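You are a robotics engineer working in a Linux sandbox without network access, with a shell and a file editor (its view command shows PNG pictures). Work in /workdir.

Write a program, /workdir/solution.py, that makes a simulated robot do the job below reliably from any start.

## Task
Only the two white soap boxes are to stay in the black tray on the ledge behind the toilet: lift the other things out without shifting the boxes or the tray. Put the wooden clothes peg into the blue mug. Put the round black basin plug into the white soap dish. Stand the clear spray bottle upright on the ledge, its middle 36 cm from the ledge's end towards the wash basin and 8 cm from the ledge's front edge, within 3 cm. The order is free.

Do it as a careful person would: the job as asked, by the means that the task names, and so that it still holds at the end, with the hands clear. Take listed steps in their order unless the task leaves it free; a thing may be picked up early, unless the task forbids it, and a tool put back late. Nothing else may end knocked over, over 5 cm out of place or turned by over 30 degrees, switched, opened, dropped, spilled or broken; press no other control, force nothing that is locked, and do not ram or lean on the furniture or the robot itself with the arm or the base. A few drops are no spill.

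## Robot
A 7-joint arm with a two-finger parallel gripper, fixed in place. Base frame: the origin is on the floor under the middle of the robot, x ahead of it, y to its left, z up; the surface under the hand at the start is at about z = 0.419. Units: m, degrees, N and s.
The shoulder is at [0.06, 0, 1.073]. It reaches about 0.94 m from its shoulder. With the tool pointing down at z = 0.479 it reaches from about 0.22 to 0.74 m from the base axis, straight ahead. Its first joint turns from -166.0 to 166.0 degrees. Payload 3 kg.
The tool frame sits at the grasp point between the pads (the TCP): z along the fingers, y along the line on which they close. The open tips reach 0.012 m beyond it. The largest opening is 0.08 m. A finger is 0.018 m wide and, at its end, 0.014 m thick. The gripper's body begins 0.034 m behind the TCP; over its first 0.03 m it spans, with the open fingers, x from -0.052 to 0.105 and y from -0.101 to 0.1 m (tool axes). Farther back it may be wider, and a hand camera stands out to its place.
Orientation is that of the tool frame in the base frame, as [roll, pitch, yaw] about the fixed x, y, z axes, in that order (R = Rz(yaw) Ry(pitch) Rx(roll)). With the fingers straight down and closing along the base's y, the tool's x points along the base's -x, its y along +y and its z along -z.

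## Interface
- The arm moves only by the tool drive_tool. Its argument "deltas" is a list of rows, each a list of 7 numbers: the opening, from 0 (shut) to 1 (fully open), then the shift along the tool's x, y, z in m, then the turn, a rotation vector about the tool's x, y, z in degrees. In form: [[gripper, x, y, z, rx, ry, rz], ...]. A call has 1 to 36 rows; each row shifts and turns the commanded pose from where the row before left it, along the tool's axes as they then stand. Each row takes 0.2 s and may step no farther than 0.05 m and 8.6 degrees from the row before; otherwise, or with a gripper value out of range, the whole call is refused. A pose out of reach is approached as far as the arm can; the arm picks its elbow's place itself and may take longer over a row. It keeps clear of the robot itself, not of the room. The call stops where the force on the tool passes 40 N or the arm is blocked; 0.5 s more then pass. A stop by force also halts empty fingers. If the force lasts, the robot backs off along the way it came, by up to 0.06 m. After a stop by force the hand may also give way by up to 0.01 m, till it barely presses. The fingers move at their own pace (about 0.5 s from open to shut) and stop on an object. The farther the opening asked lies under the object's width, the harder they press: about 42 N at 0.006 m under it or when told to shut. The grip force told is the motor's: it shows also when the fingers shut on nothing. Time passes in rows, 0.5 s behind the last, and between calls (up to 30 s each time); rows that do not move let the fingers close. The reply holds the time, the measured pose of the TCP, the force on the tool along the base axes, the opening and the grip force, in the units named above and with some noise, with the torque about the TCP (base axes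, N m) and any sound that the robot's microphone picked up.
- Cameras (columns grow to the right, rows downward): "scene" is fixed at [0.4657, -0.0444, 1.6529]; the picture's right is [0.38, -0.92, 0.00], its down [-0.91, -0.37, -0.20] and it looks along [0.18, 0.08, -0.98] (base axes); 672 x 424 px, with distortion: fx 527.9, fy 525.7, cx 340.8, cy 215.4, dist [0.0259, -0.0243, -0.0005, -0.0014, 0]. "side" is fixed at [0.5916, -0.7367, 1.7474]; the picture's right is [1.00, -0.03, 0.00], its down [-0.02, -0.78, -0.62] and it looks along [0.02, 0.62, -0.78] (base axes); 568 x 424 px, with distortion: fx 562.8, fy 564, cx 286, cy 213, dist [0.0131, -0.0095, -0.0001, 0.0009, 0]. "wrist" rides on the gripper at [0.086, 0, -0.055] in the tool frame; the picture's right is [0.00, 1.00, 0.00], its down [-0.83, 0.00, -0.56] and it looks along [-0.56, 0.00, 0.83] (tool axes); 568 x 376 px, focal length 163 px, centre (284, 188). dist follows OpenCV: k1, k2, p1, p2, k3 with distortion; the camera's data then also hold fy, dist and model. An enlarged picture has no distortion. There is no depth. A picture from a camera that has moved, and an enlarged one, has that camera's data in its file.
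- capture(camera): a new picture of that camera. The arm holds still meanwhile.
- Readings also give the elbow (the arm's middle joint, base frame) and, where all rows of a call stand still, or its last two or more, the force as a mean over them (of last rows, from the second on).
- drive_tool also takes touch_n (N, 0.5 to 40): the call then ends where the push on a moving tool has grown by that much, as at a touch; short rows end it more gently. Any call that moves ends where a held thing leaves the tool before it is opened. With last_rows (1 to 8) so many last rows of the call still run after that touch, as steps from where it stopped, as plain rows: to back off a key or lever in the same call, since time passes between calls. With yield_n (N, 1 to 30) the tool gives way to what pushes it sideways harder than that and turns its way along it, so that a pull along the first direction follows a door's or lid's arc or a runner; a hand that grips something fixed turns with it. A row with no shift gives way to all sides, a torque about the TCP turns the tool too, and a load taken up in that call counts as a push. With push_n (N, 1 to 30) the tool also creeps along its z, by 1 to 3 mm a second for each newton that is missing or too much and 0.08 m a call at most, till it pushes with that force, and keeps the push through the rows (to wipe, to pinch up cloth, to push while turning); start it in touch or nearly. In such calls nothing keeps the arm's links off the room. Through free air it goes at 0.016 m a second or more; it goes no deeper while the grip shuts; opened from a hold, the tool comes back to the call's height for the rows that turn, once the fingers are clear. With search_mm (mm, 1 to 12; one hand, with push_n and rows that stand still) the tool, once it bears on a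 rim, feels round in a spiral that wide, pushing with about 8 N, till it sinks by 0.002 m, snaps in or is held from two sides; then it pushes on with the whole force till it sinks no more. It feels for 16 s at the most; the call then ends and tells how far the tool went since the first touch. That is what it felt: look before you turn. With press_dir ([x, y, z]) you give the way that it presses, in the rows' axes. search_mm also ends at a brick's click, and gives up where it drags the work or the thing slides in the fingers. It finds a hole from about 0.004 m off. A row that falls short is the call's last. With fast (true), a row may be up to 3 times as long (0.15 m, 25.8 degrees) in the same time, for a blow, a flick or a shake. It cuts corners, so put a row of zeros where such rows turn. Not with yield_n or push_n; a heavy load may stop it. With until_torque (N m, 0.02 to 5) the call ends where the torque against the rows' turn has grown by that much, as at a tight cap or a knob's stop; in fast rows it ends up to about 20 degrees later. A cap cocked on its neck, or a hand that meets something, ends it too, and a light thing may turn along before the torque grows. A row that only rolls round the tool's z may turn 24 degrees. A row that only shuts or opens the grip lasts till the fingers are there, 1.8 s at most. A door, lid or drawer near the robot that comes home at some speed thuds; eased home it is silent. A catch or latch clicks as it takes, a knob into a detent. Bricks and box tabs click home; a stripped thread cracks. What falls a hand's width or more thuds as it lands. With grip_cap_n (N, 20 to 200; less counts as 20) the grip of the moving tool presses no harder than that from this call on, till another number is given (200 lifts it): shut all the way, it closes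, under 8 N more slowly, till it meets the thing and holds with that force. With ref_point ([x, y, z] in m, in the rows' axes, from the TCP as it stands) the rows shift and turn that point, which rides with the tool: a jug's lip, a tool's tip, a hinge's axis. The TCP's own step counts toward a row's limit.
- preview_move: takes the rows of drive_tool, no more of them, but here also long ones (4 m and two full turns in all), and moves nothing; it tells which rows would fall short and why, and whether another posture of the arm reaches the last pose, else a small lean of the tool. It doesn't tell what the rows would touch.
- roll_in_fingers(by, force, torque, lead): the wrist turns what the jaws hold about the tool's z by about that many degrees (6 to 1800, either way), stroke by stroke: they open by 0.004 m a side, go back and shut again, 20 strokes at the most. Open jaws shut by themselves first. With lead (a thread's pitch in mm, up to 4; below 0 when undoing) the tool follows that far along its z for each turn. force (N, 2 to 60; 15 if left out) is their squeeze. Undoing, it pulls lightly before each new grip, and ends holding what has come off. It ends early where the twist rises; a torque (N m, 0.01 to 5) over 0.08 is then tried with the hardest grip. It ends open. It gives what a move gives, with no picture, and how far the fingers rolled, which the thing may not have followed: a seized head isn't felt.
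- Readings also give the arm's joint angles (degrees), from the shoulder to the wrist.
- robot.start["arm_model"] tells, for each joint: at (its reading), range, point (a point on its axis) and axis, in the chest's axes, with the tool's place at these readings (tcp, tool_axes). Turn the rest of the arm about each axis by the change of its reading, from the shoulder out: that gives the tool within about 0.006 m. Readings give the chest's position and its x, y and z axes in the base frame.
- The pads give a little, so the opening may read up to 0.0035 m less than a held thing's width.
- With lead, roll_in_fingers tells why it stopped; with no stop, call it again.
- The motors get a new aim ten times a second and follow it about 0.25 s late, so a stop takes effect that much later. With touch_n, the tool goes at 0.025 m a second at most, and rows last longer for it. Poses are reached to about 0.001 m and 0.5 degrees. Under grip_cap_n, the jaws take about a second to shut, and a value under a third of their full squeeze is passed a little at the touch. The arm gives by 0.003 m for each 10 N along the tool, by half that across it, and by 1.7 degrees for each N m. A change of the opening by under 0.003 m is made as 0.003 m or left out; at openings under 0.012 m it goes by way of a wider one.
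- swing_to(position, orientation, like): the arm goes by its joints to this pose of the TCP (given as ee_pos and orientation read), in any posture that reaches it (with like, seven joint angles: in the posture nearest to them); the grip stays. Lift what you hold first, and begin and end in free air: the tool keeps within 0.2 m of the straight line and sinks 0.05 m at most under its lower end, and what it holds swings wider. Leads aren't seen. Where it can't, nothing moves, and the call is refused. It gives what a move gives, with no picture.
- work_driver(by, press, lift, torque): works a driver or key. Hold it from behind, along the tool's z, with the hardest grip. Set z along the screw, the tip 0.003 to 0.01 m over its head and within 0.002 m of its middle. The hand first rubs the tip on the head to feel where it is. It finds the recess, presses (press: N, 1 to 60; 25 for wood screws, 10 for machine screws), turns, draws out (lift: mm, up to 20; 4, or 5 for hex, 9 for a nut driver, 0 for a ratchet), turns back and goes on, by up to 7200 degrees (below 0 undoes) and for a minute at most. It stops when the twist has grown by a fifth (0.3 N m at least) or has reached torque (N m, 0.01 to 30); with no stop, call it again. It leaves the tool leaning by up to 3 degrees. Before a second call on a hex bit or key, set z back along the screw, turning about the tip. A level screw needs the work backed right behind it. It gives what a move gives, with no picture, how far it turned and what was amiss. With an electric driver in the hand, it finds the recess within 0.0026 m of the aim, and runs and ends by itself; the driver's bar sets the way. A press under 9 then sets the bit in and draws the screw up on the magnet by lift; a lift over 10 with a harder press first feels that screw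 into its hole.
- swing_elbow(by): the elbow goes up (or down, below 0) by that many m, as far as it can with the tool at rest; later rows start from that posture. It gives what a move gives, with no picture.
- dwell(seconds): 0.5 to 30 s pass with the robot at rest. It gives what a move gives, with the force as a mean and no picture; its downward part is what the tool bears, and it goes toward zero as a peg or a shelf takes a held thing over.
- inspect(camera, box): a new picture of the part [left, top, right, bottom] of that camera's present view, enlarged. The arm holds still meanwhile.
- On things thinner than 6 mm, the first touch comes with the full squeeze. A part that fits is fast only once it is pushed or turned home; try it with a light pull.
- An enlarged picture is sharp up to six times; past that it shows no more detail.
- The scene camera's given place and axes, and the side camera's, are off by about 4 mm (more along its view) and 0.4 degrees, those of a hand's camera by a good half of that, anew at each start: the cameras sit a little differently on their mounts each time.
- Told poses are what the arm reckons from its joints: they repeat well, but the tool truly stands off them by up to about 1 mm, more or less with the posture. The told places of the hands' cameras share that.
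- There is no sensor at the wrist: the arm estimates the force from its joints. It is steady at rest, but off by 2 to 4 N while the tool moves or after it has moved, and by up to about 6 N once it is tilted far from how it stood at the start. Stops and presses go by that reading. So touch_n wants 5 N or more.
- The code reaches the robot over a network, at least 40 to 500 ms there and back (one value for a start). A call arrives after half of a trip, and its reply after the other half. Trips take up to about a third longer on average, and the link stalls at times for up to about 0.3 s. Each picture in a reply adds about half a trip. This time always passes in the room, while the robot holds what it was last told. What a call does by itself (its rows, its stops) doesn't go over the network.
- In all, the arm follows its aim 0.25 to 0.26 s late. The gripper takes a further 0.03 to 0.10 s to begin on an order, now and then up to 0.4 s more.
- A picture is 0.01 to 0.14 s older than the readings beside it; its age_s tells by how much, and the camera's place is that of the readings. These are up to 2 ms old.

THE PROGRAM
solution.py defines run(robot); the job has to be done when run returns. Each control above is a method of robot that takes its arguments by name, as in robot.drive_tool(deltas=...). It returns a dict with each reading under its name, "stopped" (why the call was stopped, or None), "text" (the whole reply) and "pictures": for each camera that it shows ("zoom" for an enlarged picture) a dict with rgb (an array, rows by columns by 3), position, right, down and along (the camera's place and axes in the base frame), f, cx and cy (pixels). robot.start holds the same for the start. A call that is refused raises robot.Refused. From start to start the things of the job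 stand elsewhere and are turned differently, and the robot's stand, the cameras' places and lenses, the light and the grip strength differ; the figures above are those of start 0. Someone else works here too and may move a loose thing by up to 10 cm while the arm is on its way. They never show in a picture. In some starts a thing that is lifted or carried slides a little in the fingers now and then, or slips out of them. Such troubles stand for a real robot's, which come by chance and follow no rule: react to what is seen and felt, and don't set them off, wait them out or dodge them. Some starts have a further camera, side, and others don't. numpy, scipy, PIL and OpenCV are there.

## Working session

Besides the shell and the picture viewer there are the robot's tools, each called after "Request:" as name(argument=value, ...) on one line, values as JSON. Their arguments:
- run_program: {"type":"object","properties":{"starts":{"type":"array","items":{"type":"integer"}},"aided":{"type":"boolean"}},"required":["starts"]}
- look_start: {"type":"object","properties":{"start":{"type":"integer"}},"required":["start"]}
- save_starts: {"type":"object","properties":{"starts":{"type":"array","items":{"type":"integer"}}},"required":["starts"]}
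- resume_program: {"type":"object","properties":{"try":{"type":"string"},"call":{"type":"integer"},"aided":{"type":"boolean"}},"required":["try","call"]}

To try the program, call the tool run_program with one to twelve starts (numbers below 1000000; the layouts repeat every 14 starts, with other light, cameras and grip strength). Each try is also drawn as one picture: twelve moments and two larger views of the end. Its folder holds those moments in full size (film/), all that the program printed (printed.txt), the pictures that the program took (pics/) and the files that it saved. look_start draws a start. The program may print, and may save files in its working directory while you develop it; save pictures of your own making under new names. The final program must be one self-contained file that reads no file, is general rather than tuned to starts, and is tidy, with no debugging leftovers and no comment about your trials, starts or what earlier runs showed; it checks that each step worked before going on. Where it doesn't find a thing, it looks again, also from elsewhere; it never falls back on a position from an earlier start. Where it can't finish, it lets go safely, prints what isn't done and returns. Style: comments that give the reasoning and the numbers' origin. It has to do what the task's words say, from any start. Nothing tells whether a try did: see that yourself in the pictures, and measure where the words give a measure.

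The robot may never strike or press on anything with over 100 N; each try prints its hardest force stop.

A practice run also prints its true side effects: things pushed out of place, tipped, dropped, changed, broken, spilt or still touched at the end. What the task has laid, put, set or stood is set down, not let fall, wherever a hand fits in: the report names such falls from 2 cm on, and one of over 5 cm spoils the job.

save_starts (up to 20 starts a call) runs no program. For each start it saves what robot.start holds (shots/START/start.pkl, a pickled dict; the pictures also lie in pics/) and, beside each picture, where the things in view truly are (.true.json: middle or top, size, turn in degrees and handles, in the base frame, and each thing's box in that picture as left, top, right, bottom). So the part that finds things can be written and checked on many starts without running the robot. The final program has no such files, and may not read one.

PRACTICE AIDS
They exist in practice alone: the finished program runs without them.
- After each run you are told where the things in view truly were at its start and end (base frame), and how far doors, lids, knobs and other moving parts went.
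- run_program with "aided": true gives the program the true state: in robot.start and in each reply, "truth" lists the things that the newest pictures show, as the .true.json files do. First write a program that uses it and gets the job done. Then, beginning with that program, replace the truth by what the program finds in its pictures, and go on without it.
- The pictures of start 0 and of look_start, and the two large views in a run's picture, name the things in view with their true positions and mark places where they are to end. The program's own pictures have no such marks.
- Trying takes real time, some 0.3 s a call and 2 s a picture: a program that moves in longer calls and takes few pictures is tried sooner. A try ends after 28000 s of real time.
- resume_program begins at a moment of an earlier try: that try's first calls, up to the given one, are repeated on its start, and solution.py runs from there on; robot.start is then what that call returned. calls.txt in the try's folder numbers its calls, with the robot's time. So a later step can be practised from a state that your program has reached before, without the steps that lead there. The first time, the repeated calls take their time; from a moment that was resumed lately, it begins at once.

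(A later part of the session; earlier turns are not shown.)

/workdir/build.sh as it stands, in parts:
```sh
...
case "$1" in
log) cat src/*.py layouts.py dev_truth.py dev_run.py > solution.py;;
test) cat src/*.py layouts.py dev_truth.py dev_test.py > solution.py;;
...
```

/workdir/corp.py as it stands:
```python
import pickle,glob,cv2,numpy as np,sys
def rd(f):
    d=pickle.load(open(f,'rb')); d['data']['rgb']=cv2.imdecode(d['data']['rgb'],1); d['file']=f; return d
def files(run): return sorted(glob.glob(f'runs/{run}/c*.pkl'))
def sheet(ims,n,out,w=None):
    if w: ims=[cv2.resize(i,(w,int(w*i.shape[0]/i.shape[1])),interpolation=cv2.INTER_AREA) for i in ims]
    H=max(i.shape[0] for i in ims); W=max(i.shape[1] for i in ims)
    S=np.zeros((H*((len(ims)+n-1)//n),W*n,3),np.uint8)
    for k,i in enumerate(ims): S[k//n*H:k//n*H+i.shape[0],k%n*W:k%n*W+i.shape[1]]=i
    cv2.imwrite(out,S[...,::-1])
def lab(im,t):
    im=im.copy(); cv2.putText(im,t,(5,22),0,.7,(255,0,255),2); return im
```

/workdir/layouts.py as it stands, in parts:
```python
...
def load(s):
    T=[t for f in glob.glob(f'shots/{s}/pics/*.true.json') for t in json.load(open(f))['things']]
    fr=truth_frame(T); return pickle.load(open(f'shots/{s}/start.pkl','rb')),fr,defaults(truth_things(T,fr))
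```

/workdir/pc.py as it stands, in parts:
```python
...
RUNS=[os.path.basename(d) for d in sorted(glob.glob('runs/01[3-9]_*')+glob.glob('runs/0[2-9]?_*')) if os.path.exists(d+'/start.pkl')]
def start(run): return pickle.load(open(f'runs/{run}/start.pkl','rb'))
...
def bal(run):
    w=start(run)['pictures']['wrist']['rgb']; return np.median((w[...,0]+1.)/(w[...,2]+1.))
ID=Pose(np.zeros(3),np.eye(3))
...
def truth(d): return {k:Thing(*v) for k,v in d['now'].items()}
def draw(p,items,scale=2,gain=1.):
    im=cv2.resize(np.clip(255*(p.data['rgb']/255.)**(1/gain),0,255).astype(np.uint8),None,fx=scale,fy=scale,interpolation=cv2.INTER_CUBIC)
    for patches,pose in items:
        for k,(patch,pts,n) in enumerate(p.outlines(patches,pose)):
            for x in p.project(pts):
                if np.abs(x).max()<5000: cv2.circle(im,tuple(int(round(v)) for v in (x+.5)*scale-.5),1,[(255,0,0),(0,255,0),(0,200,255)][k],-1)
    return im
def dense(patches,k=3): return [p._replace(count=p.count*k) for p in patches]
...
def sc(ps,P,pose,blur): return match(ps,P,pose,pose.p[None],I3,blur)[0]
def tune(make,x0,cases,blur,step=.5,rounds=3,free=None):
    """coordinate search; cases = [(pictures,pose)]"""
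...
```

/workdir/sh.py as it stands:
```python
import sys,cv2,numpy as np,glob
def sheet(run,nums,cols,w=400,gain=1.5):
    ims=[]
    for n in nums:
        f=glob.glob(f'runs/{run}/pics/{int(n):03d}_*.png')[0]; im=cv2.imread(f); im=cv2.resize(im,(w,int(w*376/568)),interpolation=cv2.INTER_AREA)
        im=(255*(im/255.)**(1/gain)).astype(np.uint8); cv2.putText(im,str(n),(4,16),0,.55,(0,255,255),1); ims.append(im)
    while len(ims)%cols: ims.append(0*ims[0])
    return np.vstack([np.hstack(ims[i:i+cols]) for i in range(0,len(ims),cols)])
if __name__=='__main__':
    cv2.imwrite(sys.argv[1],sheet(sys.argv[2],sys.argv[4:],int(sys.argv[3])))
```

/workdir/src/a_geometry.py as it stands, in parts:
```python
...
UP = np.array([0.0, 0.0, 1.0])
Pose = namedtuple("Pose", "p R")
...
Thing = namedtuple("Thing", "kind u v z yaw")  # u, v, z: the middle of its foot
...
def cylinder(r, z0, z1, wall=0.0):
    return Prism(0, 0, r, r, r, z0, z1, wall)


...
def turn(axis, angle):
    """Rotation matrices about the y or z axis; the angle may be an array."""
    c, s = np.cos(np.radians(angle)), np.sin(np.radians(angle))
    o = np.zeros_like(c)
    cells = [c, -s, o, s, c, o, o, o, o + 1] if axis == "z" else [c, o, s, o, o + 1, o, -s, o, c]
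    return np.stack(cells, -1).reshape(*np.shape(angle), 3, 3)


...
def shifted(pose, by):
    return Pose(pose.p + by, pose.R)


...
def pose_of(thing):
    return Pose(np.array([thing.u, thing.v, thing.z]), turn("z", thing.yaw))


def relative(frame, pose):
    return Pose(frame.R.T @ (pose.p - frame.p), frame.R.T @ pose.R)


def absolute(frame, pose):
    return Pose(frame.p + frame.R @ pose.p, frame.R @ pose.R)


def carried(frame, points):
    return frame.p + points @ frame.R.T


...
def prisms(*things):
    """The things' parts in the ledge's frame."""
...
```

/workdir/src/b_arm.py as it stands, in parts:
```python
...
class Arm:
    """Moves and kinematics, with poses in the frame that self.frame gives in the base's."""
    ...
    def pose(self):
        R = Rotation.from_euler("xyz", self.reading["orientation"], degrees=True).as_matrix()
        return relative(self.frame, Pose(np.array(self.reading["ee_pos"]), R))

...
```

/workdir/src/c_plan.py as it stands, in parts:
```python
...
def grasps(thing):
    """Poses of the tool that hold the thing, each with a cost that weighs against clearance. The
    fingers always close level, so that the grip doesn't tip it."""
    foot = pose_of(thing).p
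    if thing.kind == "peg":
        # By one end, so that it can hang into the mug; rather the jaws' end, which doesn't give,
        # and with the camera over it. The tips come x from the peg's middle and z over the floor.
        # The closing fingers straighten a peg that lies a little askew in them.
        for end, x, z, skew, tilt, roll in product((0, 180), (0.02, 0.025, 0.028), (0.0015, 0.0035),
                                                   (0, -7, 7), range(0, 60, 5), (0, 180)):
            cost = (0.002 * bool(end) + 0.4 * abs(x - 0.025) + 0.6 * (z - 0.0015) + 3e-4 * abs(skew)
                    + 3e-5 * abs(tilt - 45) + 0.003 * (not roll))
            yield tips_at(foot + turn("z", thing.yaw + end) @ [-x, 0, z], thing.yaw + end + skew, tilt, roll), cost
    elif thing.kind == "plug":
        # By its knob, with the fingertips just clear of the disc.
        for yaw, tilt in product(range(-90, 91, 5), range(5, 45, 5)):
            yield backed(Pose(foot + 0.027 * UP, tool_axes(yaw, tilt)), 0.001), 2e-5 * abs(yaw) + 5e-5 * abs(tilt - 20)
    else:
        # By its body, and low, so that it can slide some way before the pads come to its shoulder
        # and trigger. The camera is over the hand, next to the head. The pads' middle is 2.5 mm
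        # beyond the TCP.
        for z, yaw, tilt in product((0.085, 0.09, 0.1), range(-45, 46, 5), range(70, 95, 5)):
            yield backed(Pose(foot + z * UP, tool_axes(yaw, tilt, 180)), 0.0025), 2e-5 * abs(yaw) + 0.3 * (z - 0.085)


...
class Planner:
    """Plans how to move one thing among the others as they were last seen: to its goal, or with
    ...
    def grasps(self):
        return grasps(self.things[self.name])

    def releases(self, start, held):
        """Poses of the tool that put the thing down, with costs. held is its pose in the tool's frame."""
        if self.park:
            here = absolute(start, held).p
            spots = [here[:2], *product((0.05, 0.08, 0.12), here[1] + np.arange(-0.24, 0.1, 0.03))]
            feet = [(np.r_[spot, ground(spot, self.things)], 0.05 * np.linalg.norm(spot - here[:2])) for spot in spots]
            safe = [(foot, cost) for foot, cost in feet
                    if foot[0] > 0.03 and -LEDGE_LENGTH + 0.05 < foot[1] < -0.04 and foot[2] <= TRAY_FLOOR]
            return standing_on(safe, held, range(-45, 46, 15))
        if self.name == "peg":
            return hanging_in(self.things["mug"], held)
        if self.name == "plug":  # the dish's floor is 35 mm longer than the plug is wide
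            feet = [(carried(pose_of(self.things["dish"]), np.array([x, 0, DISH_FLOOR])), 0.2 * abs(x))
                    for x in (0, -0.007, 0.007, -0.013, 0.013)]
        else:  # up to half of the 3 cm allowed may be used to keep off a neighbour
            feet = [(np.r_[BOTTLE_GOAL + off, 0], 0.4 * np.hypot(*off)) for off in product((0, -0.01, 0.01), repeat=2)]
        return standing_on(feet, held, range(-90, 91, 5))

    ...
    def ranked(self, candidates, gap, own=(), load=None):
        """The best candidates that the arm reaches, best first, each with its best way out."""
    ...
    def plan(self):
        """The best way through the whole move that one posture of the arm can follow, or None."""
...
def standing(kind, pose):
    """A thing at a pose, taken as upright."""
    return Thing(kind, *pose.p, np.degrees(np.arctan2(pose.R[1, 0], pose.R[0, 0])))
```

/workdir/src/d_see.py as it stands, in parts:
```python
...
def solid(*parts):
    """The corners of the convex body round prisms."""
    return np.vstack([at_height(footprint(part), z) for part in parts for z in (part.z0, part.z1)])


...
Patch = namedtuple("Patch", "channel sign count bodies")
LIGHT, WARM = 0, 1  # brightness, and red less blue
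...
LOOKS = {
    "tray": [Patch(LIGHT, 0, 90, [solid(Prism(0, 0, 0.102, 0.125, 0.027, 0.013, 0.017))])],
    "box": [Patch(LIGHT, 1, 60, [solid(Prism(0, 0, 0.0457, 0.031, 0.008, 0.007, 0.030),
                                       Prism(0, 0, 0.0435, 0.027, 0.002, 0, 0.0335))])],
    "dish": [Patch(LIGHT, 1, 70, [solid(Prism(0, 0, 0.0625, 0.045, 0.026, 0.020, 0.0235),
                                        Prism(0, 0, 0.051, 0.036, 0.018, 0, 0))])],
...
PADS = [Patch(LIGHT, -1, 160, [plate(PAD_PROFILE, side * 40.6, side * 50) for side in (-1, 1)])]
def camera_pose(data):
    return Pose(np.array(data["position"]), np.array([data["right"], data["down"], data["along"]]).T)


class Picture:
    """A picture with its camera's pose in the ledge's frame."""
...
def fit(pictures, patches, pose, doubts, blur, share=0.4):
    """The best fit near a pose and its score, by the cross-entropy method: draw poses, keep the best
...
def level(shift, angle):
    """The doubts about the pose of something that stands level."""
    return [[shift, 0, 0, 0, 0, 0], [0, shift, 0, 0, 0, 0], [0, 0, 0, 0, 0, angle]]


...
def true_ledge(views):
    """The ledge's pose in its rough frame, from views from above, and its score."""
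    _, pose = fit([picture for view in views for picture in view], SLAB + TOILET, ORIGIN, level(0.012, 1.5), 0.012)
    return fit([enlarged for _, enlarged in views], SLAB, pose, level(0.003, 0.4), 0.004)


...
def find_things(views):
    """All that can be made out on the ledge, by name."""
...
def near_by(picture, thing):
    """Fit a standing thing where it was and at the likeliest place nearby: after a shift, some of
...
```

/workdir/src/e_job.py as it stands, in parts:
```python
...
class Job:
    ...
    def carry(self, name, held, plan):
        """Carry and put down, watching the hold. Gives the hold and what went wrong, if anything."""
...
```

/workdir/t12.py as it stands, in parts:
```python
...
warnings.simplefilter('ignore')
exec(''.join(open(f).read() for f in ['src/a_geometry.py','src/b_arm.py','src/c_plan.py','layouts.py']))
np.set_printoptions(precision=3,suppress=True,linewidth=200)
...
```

View /workdir/o.png

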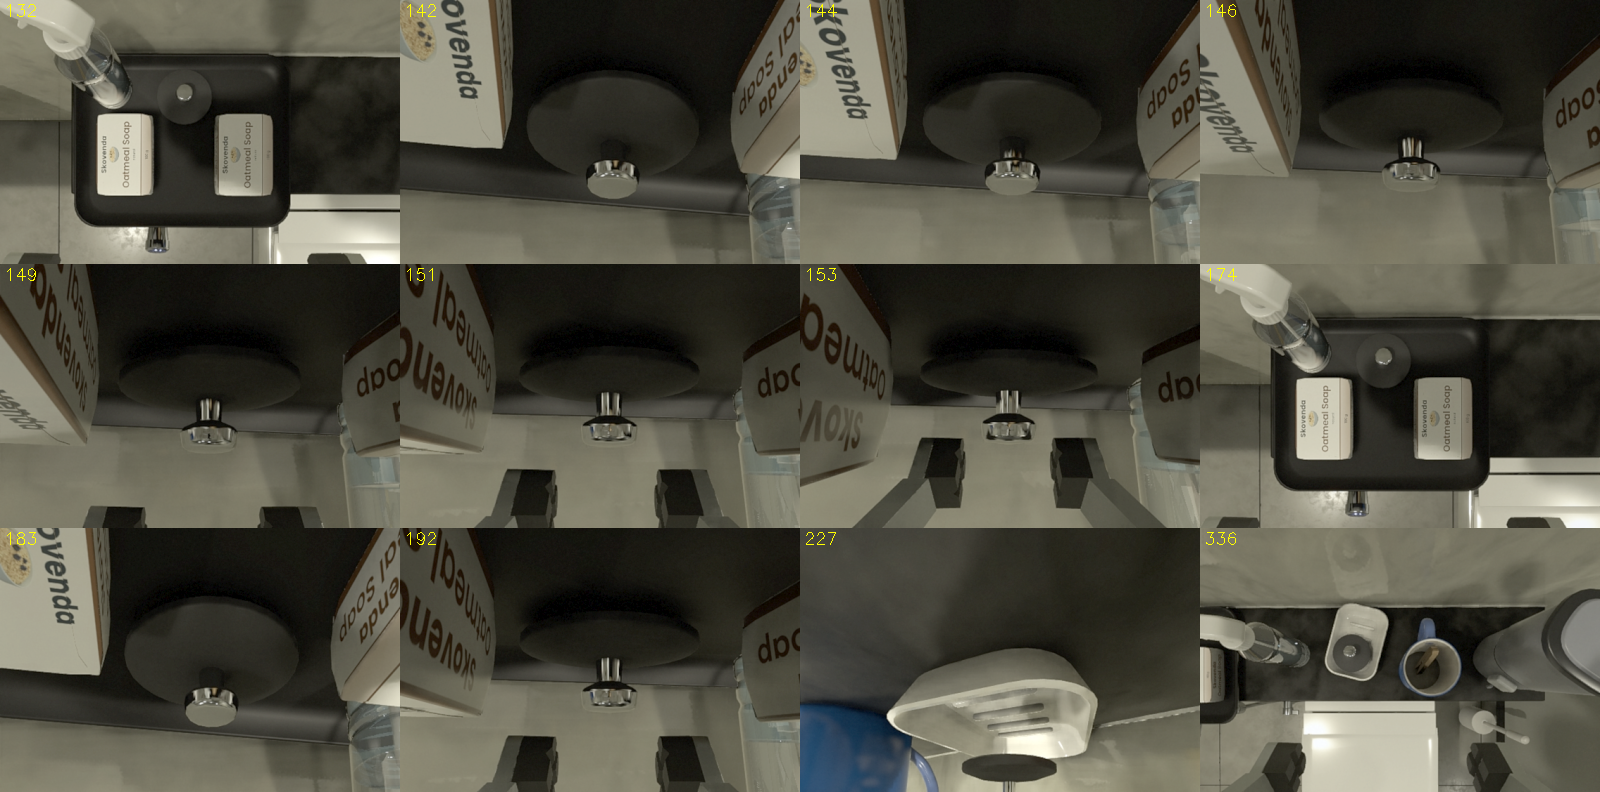

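View /workdir/o2.png

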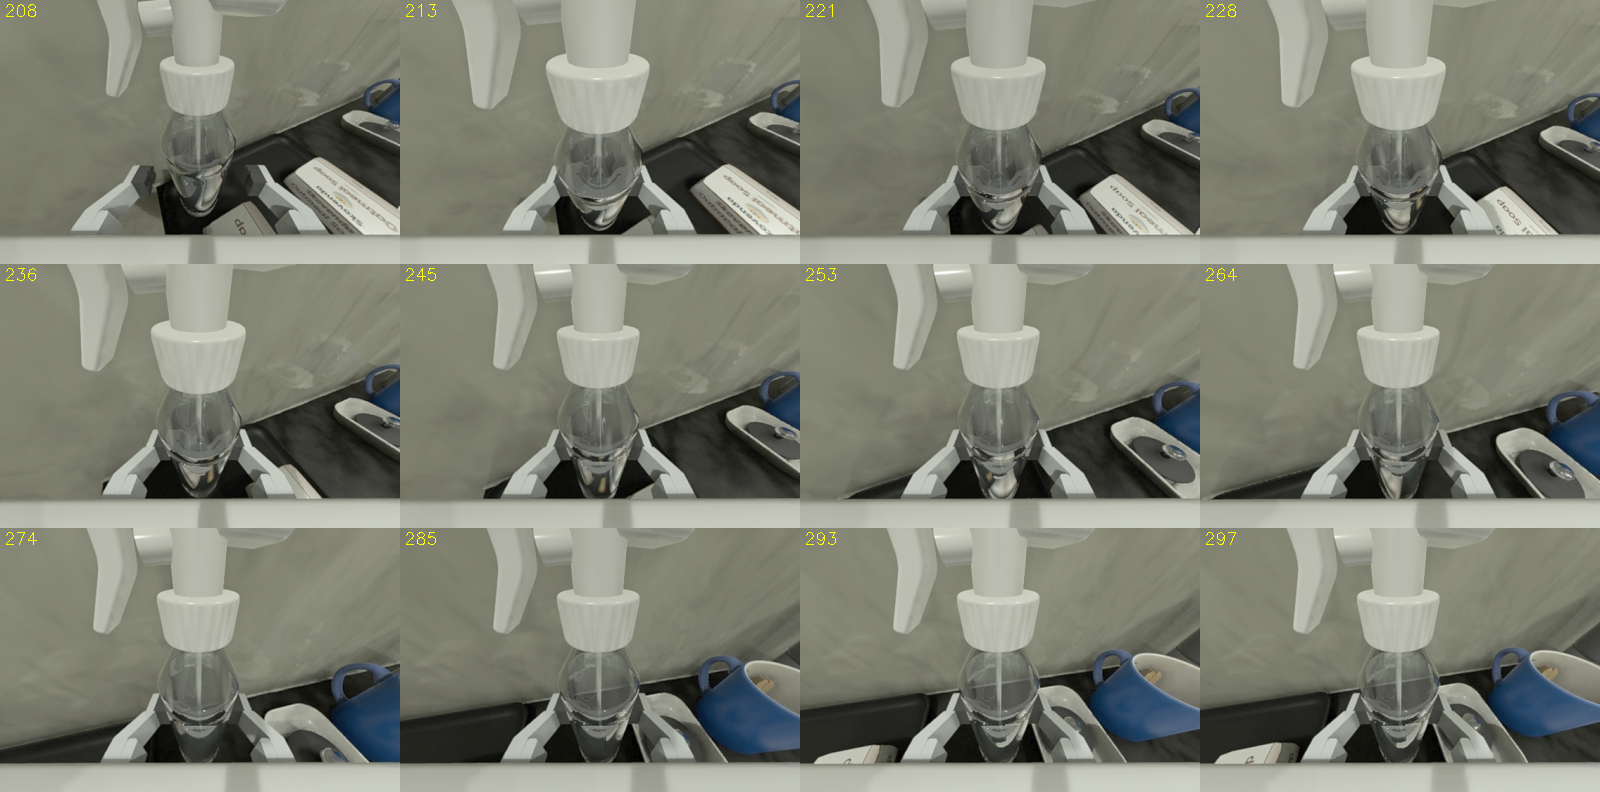

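```bash
cd /workdir && cat > un.py <<'E'
# helpers for pictures of unaided runs
from pc import *
import json
from PIL import Image
def data(run,n,cam=None):
    f=glob.glob(f'runs/{run}/pics/{n:03d}_{cam or "*"}.png')[0]; d=json.load(open(f[:-3]+'json')); d['rgb']=np.array(Image.open(f).convert('RGB')); return d
class U:
    def __init__(s,run,top,yaw,padn):
        s.run=run; R=turn('z',yaw+90.); s.frame=Pose(np.array([*top,.589])-R@[.08,-.46,0],R); s.corr=ID
        w=data(run,0,'wrist'); s.b=np.median((w['rgb'][...,0]+1.)/(w['rgb'][...,2]+1.))
        st=start('020_start61'); s.mount=relative(Pose(np.array(st['ee_pos']),Rotation.from_euler('xyz',st['orientation'],degrees=True).as_matrix()),camera_pose(st['pictures']['wrist']))
        p=s.pic(padn); t=s.tool(padn); sc_,seen=fit([p],PADS,t,[*.003*np.eye(6)[:3],np.r_[0,0,0,.3*p.camera.R[:,2]]],.0016)
        s.corr=relative(p.camera,absolute(t,relative(seen,p.camera)))
    def tool(s,n): return absolute(relative(s.frame,camera_pose(data(s.run,n))),relative(s.mount,ID))
    def pic(s,n):
        d=data(s.run,n); return Picture(d,absolute(relative(s.frame,camera_pose(d)),s.corr),s.b)
E
cat > t17.py <<'E'
from un import *
u=U('021_start104',(.7135,-.11),-90,5); print(u.corr.p*1000)
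plug=Thing('plug',.1115,-.135,.004,0.); ims=[]
for ns in ((131,132),(173,174)):
    s,p=fit([u.pic(n) for n in ns],LOOKS['plug'],pose_of(plug),level(.003,4),.003); print(ns,s,(p.p-pose_of(plug).p)*1000)
for n in (142,144,146,149,151,153,183,186,188,190,192,194,196):
    p=u.pic(n); s,pose=near_by(p,plug); print(n,round(s,2),(pose.p-pose_of(plug).p)*1000,'cam',p.camera.p*1000,'tool',u.tool(n).p*1000, 'truth score %.2f'%sc([p],LOOKS['plug'],pose_of(plug),.0005))
    if n in (151,153,194,196): ims.append(draw(p,[(dense(LOOKS['plug']),pose)],1.4,1.6))
Image.fromarray(np.vstack([np.hstack(ims[:2]),np.hstack(ims[2:])])).save('o.png')
E
python3 t17.py
cat > t18.py <<'E'
from pc import *
import collections
E=collections.defaultdict(list)
for run in [r for r in RUNS if r[:3] in ('015','020')]:
    b=bal(run); k=0
    for d in map(rd,files(run)):
        if d['tag']=='track plug':
            p=pic(d,Pose(*d['corr']),b); T=truth(d)['plug']._replace(z=.004); s,pose=near_by(p,T); E[k].append([s,*(pose.p-pose_of(T).p)[:2]*1000,p.camera.p[2]*1000]); k+=1
for k,v in E.items(): v=np.array(v); print(k,len(v),'mean',v.mean(0),'min',v.min(0),'max',v.max(0))
E
python3 t18.py
```

```text
[-0.48 -1.39 -0.24]
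(131, 132) 0.4600430825177361 [ 1.7  -2.24  0.  ]
(173, 174) 0.4911725885727826 [ 1.92 -2.03  0.  ]
142 0.3 [-3.52 -0.25  0.  ] cam [ -53.02 -160.48  120.53] tool [  46.68 -141.3   133.62] truth score 0.11
144 0.25 [-4.34 -0.1   0.  ] cam [ -38.52 -161.67   89.63] tool [  61.14 -142.66  103.27] truth score 0.08
146 0.24 [-3.37 -1.53  0.  ] cam [ -25.72 -161.87   60.13] tool [  73.94 -142.88   73.77] truth score 0.11
149 0.22 [-1.65 -0.4   0.  ] cam [ -14.72 -161.38   50.03] tool [  84.97 -142.31   63.36] truth score 0.16
151 0.18 [-0.97  0.75  0.  ] cam [  -4.81 -158.27   38.02] tool [  94.78 -139.44   52.34] truth score 0.17
153 0.19 [2.9  1.11 0.  ] cam [   5.28 -154.78   29.33] tool [ 105.02 -135.92   42.53] truth score 0.12
183 0.31 [-3.95  0.11  0.  ] cam [ -51.61 -159.78  120.43] tool [  47.99 -140.6   134.23] truth score 0.10
186 0.25 [-4.67  0.65  0.  ] cam [ -40.33 -161.47   90.23] tool [  59.41 -142.38  103.23] truth score 0.09
188 0.26 [-2.96 -0.9   0.  ] cam [ -24.72 -160.47   59.73] tool [  74.93 -141.49   73.51] truth score 0.11
190 0.23 [-1.49 -0.19  0.  ] cam [ -13.32 -160.28   49.83] tool [  86.33 -141.19   63.43] truth score 0.18
192 0.21 [-0.64  1.11  0.  ] cam [  -3.92 -158.08   39.23] tool [  95.74 -139.01   52.82] truth score 0.17
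194 0.2 [3.44 1.7  0.  ] cam [   5.18 -155.97   28.23] tool [ 104.86 -137.1    41.93] truth score 0.13
196 0.34 [12.89  1.55  0.  ] cam [  20.39 -153.18   17.93] tool [ 120.03 -134.32   31.9 ] truth score 0.23
0 24 mean [  0.54   0.24   0.15 135.92] min [  0.45  -2.95  -2.24 131.43] max [  0.58   4.38   2.88 141.03]
1 24 mean [  0.5    0.12   0.1  120.83] min [  0.41  -3.18  -2.27 116.68] max [  0.53   3.67   2.81 125.74]
2 24 mean [  0.51   0.06   0.26 105.88] min [  0.38  -2.93  -2.22 101.63] max [  0.57   3.23   3.11 110.34]
3 24 mean [ 0.51  0.19  0.27 92.74] min [ 0.4  -2.71 -1.98 87.53] max [ 0.56  3.4   2.91 97.92]
4 24 mean [ 0.49  0.24  0.32 79.93] min [ 0.4  -2.82 -2.03 76.13] max [ 0.56  3.56  3.05 84.64]
5 24 mean [ 0.41  0.44  0.32 67.16] min [ 0.36 -2.52 -1.9  62.23] max [ 0.48  3.57  2.64 71.54]
6 24 mean [ 0.34  0.64  0.14 54.13] min [ 0.27 -2.56 -2.78 50.33] max [ 0.39  4.3   2.73 59.43]
```

View /workdir/o.png

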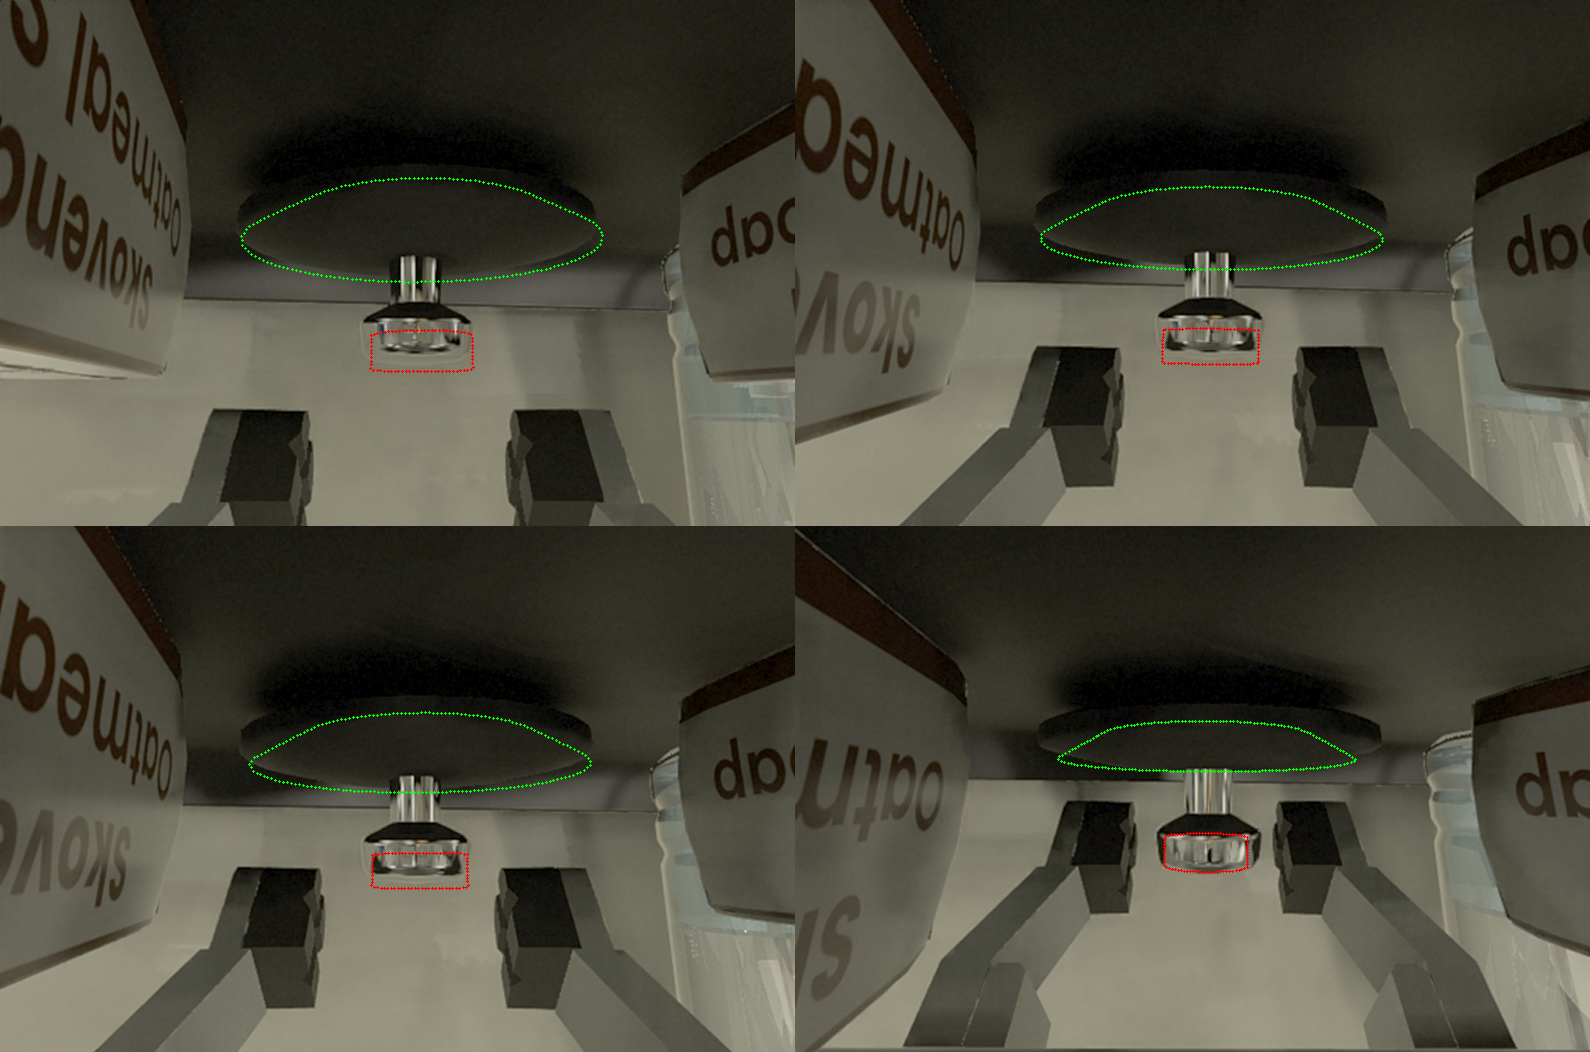

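```bash
cd /workdir && grep -h "Planner plug" runs/015_*/log.txt runs/020_*/log.txt | sed 's/.*room//' | sort | uniq -c; cat > t15.py <<'E'
import sys,time,types,warnings
warnings.simplefilter('ignore')
src=''.join(open(f).read() for f in ['src/a_geometry.py','src/b_arm.py','src/c_plan.py','layouts.py'])
def eul(p):
    a=Rotation.from_matrix(p.R).as_euler('ZYZ',degrees=True); return '(%.0f,%.0f)'%(a[0],180-a[1])
for offs in ('(0, -0.007, 0.007, -0.013, 0.013)','(0, -0.005, 0.005, -0.01, 0.01)'):
  for top in (45,35,30,25):
    exec(src.replace('(0, -0.007, 0.007, -0.013, 0.013)',offs).replace('range(5, 45, 5)','range(5, %d, 5)'%top)); out=[]
    for s,du in ((6,0),(6,.002),(6,.004),(6,-.002)):
        st,fr,th=load(s); arm=Arm(types.SimpleNamespace(start=st)); arm.frame=fr
        th['peg']=Thing('peg',th['mug'].u,th['mug'].v,.005,0.); th['dish']=th['dish']._replace(u=th['dish'].u+du)
        pl=Planner(arm,th,'plug').plan()
        if not pl: out.append('none'); continue
        held=relative(pl.approach[-1],pose_of(th['plug'])); end=relative(pose_of(th['dish']),absolute(pl.carry[-1],held))
        out.append('%.1f x%.0f %s%s'%(1000*pl.room,1000*end.p[0],eul(pl.approach[-1]),eul(pl.carry[-1])))
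    print(offs[-7:],top-5,'; '.join(out))
print(th['dish'],th['mug'])
E
python3 t15.py
```

```text
      1  6.4 (20,20,0) (40,20,0)
      1  6.5 (20,20,0) (40,20,-0)
      1  6.7 (20,20,0) (-30,20,-0)
      1  6.8 (20,20,0) (-10,20,-0)
      1  7.0 (20,20,0) (-20,20,0)
      1  7.0 (20,20,0) (-30,20,0)
      1  7.2 (20,20,0) (-10,20,0)
      1  7.2 (20,20,0) (-15,20,0)
      1  7.2 (20,20,0) (-25,20,-0)
      3  7.2 (20,20,0) (-25,20,0)
      5  7.2 (20,20,0) (-30,20,-0)
      6  7.2 (20,20,0) (-30,20,0)
      1  7.2 (20,20,0) (0,20,0)
 0.013) 40 6.4 x-13 (20,20)(40,20); 6.4 x-13 (20,20)(40,20); 4.3 x-13 (20,15)(35,15); 7.2 x-13 (20,20)(-45,20)
 0.013) 30 6.4 x-13 (20,20)(40,20); 6.4 x-13 (20,20)(40,20); 4.3 x-13 (20,15)(35,15); 7.2 x-13 (20,20)(-45,20)
 0.013) 25 6.4 x-13 (20,20)(40,20); 6.4 x-13 (20,20)(40,20); 4.3 x-13 (20,15)(35,15); 7.2 x-13 (20,20)(-45,20)
 0.013) 20 6.4 x-13 (20,20)(40,20); 6.4 x-13 (20,20)(40,20); 4.3 x-13 (20,15)(35,15); 7.2 x-13 (20,20)(-45,20)
, 0.01) 40 5.6 x-10 (20,20)(40,20); 4.3 x-10 (20,15)(35,15); 4.3 x-10 (20,15)(35,15); 5.6 x-10 (20,20)(40,20)
, 0.01) 30 5.6 x-10 (20,20)(40,20); 4.3 x-10 (20,15)(35,15); 4.3 x-10 (20,15)(35,15); 5.6 x-10 (20,20)(40,20)
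, 0.01) 25 5.6 x-10 (20,20)(40,20); 4.3 x-10 (20,15)(35,15); 4.3 x-10 (20,15)(35,15); 5.6 x-10 (20,20)(40,20)
, 0.01) 20 5.6 x-10 (20,20)(40,20); 4.3 x-10 (20,15)(35,15); 4.3 x-10 (20,15)(35,15); 5.6 x-10 (20,20)(40,20)
Thing(kind='dish', u=np.float64(0.09499999999999997), v=np.float64(-0.46900000000000003), z=0.0, yaw=np.float64(-15.0)) Thing(kind='mug', u=np.float64(0.048499999999999946), v=np.float64(-0.5800000000000001), z=0.0, yaw=np.float64(0.0))
```

Request:
save_starts(starts=[104])

```text
shots/104: start.pkl, pics/000_scene.true.json, pics/000_wrist.true.json, pics/000_side.true.json
```

```bash
cd /workdir && cat > t19.py <<'E'
from un import *
import types
def eul(p):
    a=Rotation.from_matrix(p.R).as_euler('ZYZ',degrees=True); return '(%.0f,%.0f)'%(a[0],180-a[1])
u=U('021_start104',(.7135,-.11),-90,5)
views=[[u.pic(8),u.pic(9)],[u.pic(13),u.pic(14)]]
s,l=true_ledge(views); print(s,l.p*1000,standing('',l).yaw)
u.frame=absolute(u.frame,l)
th=find_things([[u.pic(123),u.pic(124)],[u.pic(131),u.pic(132)]])
for k,t in th.items(): print(k,np.array(t[1:4])*1000,round(t.yaw,1))
st=pickle.load(open('shots/104/start.pkl','rb')); arm=Arm(types.SimpleNamespace(start=st)); arm.frame=u.frame
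P=Planner(arm,th,'plug'); pl=P.plan(); print(pl.room,eul(pl.approach[-1]),eul(pl.carry[-1]))
for g in P.ranked(P.grasps(),P.jaws.open,prisms(th['plug'])):
    held=relative(g.pose,pose_of(th['plug'])); r=P.ranked(P.releases(g.pose,held),P.jaws.loose,load=carried(held,P.body))[:2]
    print(eul(g.pose),'%.1f %.1f'%(1000*g.score,1000*g.room),[(eul(x.pose),round(1000*x.score,1),round(1000*x.room,1),round(1000*relative(pose_of(th['dish']),absolute(x.pose,held)).p[0])) for x in r])
pickle.dump((tuple(u.frame),{k:tuple(v) for k,v in th.items()}),open('th104.pkl','wb'))
E
python3 t19.py
```

```text
0.4260737622370485 [ 2.03 -2.42  0.  ] -0.021999590793470743
tray [  58.41 -133.      0.  ] -0.0
mug [  50.58 -578.62    0.  ] 0.9
dispenser [  65.9 -720.2    0. ] 55.6
bottle [120.34 -49.43   4.  ] 71.0
dish [  98.03 -466.63    0.  ] 165.4
box [  41.14 -202.22    4.  ] 0.2
other box [ 41.03 -68.2    4.  ] 0.2
plug [ 111.23 -134.78    4.  ] 0.7
peg [  50.58 -578.62    5.  ] 0.0
0.0045199147 (10,40) (-35,40)
(20,20) 6.6 7.0 [('(40,20)', np.float32(2.7), np.float32(6.1), 13), ('(-45,20)', np.float32(0.7), np.float32(4.2), 13)]
(10,40) 3.3 4.5 [('(-40,40)', np.float32(6.0), np.float32(8.2), 7), ('(-45,40)', np.float32(5.5), np.float32(7.8), 7)]
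(25,20) 3.0 3.5 [('(40,20)', np.float32(2.7), np.float32(6.1), 13), ('(-45,20)', np.float32(0.7), np.float32(4.2), 13)]
(20,15) 2.9 3.5 [('(35,15)', np.float32(2.7), np.float32(6.0), 13), ('(40,15)', np.float32(1.7), np.float32(5.1), 13)]
(10,35) 2.8 3.7 [('(-40,35)', np.float32(5.8), np.float32(8.0), 7), ('(-45,35)', np.float32(4.6), np.float32(8.1), 13)]
```

```bash
cd /workdir && cat > t20.py <<'E'
from un import *
u=U('021_start104',(.7135,-.11),-90,5)
plug=Thing('plug',.1115,-.135,.004,0.)
side=[([u.pic(n)],pose_of(plug)) for n in (142,144,146,149,151,153,188,192,196)]
near=[];top=[]
for run in [r for r in RUNS if r[:3] in ('015','020')][::2]:
    b=bal(run); k=0; ds=list(map(rd,files(run)))
    for d in ds:
        if d['tag']=='track plug':
            if k%3==0: near.append(([pic(d,Pose(*d['corr']),b)],pose_of(truth(d)['plug']._replace(z=.004))))
            k+=1
    d=[d for d in ds if d['tag']==''][3]; top.append(([pic(d,Pose(*ds[-1]['corr']),b)],pose_of(truth(d)['plug']._replace(z=.004))))
def make(r,z0,z1,rt,zt,kr,k0,k1,sr,s0):
    r,z0,z1,rt,zt,kr,k0,k1,sr,s0=np.array([r,z0,z1,rt,zt,kr,k0,k1,sr,s0])/1000
    return [Patch(LIGHT,0,25,[solid(cylinder(kr,k0,k1),cylinder(sr,s0,s0))]),Patch(LIGHT,0,60,[solid(cylinder(r,z0,z1),cylinder(rt,zt,zt))])]
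x=np.array([33,1,4,15,7,9.7,21,27,4,17.])
D=level(.002,0.1)+[[0,0,.001,0,0,0]]
for it in range(3):
    cases=[]
    for ps,pose in side+near[::2]+top[::2]:
        s,p=fit(ps,make(*x),pose,D,.002); cases.append((ps,p))
    dz=np.mean([p.p[2]-.004 for _,p in cases[:-6]]); cases=[(ps,shifted(p,-dz*UP)) for ps,p in cases]; x[[1,2,4,6,7,9]]+=1000*dz
    x,best=tune(make,x,cases,.0006,step=.6,rounds=2); print(x,best,dz)
print(np.array([(p.p-q.p)*1000 for (_,p),(_,q) in zip(cases,side+near[::2]+top[::2])]).T)
ims=[draw(ps[0],[(dense(make(*x)),p)],.93,1.7) for ps,p in [cases[i] for i in (0,4,8,9,10,13)]]
Image.fromarray(np.vstack([np.hstack(ims[:3]),np.hstack(ims[3:])])).save('o.png')
E
time python3 t20.py
```

```text
[33.   -0.05  3.25 22.2   5.95  9.1  18.15 25.65  5.5  15.95] 0.3781379506522531 -0.0010543393261353467
[33.    0.11  3.71 22.2   6.11  9.1  18.01 25.51  4.6  16.11] 0.4091614329728033 0.00016446030379218009
[33.    0.12  3.72 22.2   6.12  9.1  18.02 25.52  3.1  16.12] 0.412674191174989 9.546773538203882e-06
[[ 8.7   8.85  9.02  8.77  7.09  0.83  9.1   2.97  1.46  9.63  4.79  5.13  9.99  1.13  3.75  9.63  2.79  3.73  7.9   3.53  5.13 10.78  2.84  4.03  9.93  2.24  5.53  2.18  0.83  1.38  2.85  1.88
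   2.25]
 [ 1.08  1.63  2.1   1.34  2.78  0.31  2.15 -0.88 -0.78  3.28  3.81  3.52  2.21  1.85  3.23  0.09 -1.57  2.45  2.89  2.82  0.97  2.06  0.05  0.39 -0.   -1.47  2.65 -0.92  0.08  1.01 -0.02  0.33
   0.6 ]
 [-4.79 -3.55 -1.78 -0.3   0.91  0.42 -1.61  2.43  0.8  -2.72  2.48  1.19 -0.86  3.8  -0.01 -1.12  2.64 -0.6  -3.6   2.21  0.21 -1.28  3.45 -0.19 -2.17  2.94  1.09 -1.2  -0.98 -0.39  0.09 -0.01
  -0.51]]
real	0m12.612s
user	0m11.946s
sys	0m0.535s
```

View /workdir/o.png

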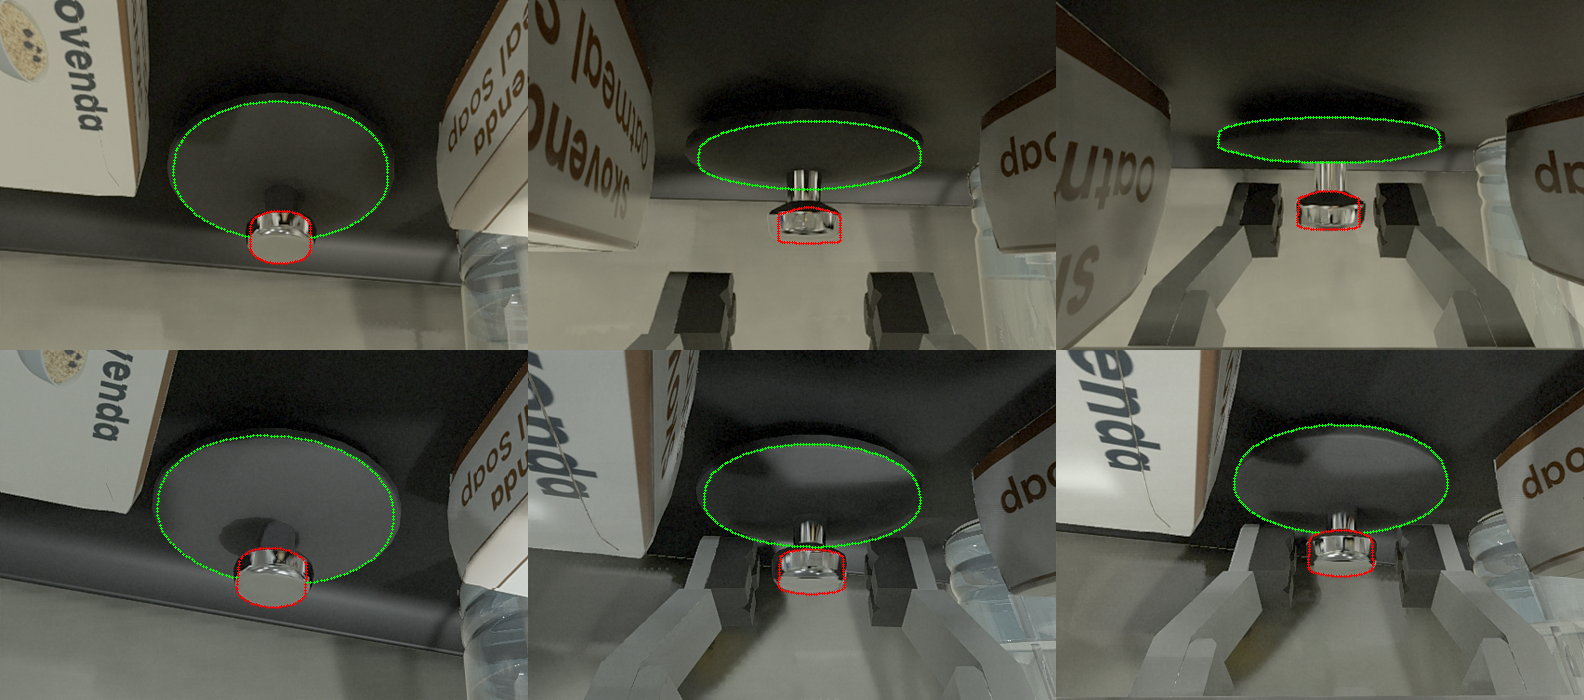

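```bash
cd /workdir && cat > t21.py <<'E'
exec(open('t20.py').read().split('def make')[0])
def make(r,z0,z1,rt,zt,kr,k0,k1,sr,s0):
    r,z0,z1,rt,zt,kr,k0,k1,sr,s0=np.array([r,z0,z1,rt,zt,kr,k0,k1,sr,s0])/1000
    return [Patch(LIGHT,0,25,[solid(cylinder(kr,k0,k1),cylinder(sr,s0,s0))]),Patch(LIGHT,0,60,[solid(cylinder(r,z0,z1),cylinder(rt,zt,zt))])]
def report(P,tag):
    LOOKS['plug']=P
    for nm,cs in (('side',side),('near',near),('top',top)):
        R=[near_by(ps[0],standing('plug',p)) for ps,p in cs]; E=np.array([(r[1].p-p.p)[:2]*1000 for r,(_,p) in zip(R,cs)])
        print(tag,nm,'score min %.2f'%min(r[0] for r in R),'mean',E.mean(0),'max',np.abs(E).max(0),E[:,0] if nm=='side' else '')
old=LOOKS['plug']; report(old,'old')
fixed=[(ps,near_by(ps[0],standing('plug',p))[1]) for ps,p in near[::2]+top[::2]]
x,best=tune(make,[33,1,4.5,10,6,10,21,27,4,17.],side*2+fixed,.0008,step=.6,rounds=3); print(x,best); report(make(*x),'new')
ims=[draw(ps[0],[(dense(make(*x)),p)],.93,1.7) for ps,p in [side[0],side[4],side[8],fixed[0],fixed[1],fixed[4]]]
Image.fromarray(np.vstack([np.hstack(ims[:3]),np.hstack(ims[3:])])).save('o.png')
E
time python3 t21.py
```

```text
old side score min 0.18 mean [-0.18  0.15] max [12.89  1.55] [-3.52 -4.34 -3.37 -1.65 -0.97  2.9  -2.96 -0.64 12.89]
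old near score min 0.29 mean [0.98 0.35] max [4.14 2.73] 
old top score min 0.47 mean [1.34 0.27] max [2.39 1.18] 
[32.85  6.1   4.05 10.    6.    8.8  21.3  28.35  3.7  19.25] 0.36933497251447756
new side score min 0.25 mean [-1.52 -0.03] max [4.59 1.44] [-4.59 -1.68 -1.85 -0.8  -2.01 -0.51 -1.54 -1.45  0.74]
new near score min 0.28 mean [1.93 0.69] max [6.19 3.83] 
new top score min 0.51 mean [1.38 0.23] max [2.46 1.14] 
real	0m13.825s
user	0m13.216s
sys	0m0.642s
```

View /workdir/o.png

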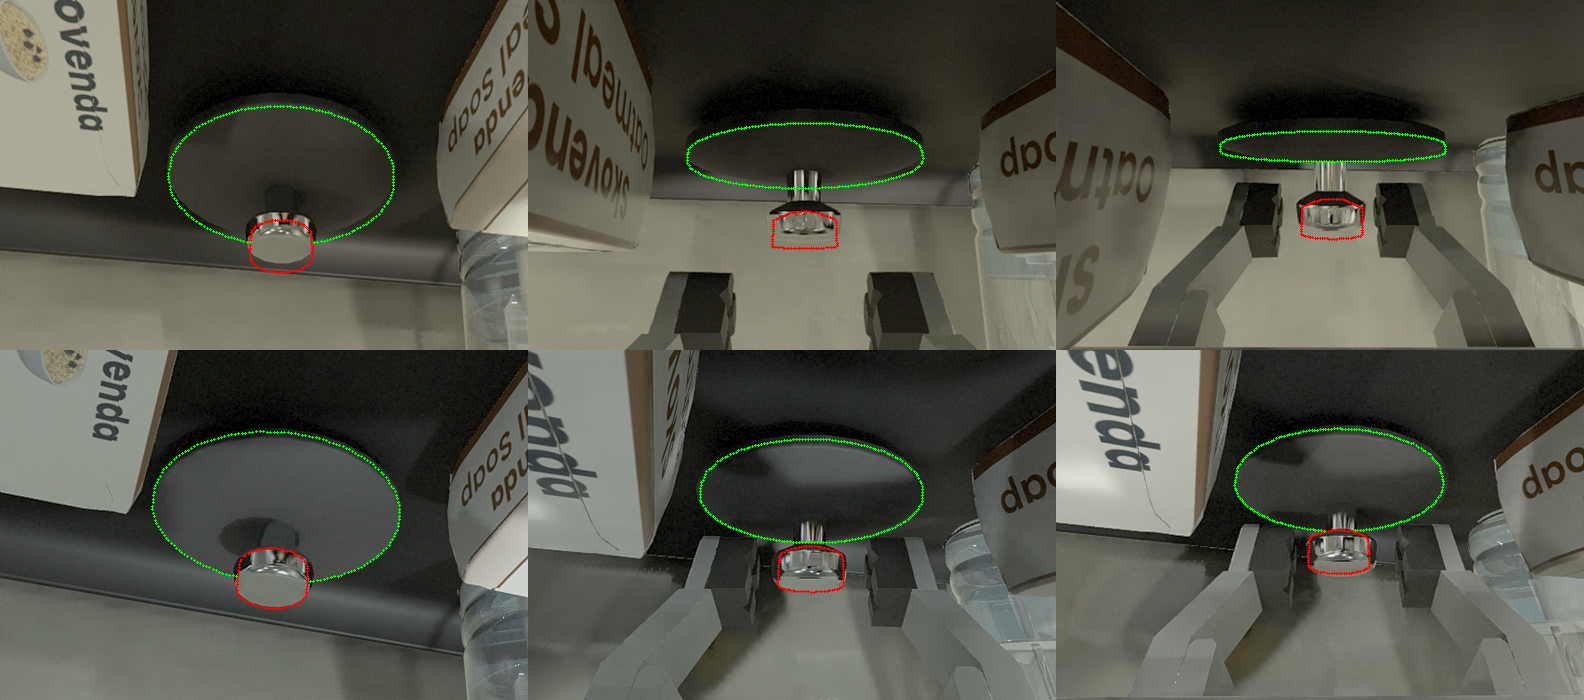

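```bash
cd /workdir && ls runs/021_start105/pics | grep png | head -32 | tr '\n' ' '; head -60 runs/021_start105/calls.txt | awk '{print $1,$2,$4}' | tr '\n' ';'; python3 sh.py o.png 021_start105 4 $(ls runs/021_start105/pics | grep zoom.png | sed -n '3p;9,15p' | cut -c1-3)
```

```text
000_scene.png 000_side.png 000_wrist.png 007_zoom.png 009_wrist.png 010_zoom.png 014_wrist.png 015_zoom.png 021_zoom.png 024_zoom.png 026_zoom.png 028_zoom.png 031_zoom.png 033_zoom.png 035_zoom.png 038_zoom.png 049_wrist.png 050_zoom.png 054_wrist.png 055_zoom.png 061_zoom.png 064_zoom.png 066_zoom.png 068_zoom.png 071_zoom.png 073_zoom.png 075_zoom.png 078_zoom.png 080_zoom.png 085_zoom.png 089_zoom.png 094_zoom.png 1 5.2 swing_to;2 7.1 swing_to;3 9.0 swing_to;4 10.9 swing_to;5 11.1 inspect;6 13.2 swing_to;7 13.4 capture;8 13.7 inspect;9 15.8 swing_to;10 18.2 swing_to;11 18.4 capture;12 18.8 inspect;13 26.9 swing_to;14 28.6 swing_to;15 30.3 drive_tool;16 31.2 drive_tool;17 31.4 inspect;18 33.2 drive_tool;19 33.4 inspect;20 35.2 drive_tool;21 35.4 inspect;22 36.8 drive_tool;23 37.0 inspect;24 38.4 drive_tool;25 38.6 inspect;26 40.1 drive_tool;27 40.3 inspect;28 41.6 drive_tool;29 41.8 inspect;30 43.5 drive_tool;31 43.7 inspect;32 45.1 drive_tool;33 46.6 drive_tool;34 49.1 drive_tool;35 51.6 drive_tool;36 53.3 swing_to;37 55.1 swing_to;38 56.8 swing_to;39 58.5 drive_tool;40 58.7 capture;41 59.0 inspect;42 61.5 swing_to;43 63.6 swing_to;44 63.8 capture;45 64.1 inspect;46 70.7 swing_to;47 72.4 swing_to;48 74.1 drive_tool;49 75.0 drive_tool;50 75.2 inspect;51 77.2 drive_tool;52 77.4 inspect;53 79.1 drive_tool;54 79.3 inspect;55 80.7 drive_tool;56 80.9 inspect;57 82.3 drive_tool;58 82.5 inspect;59 84.0 drive_tool;60 84.2 inspect;
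```

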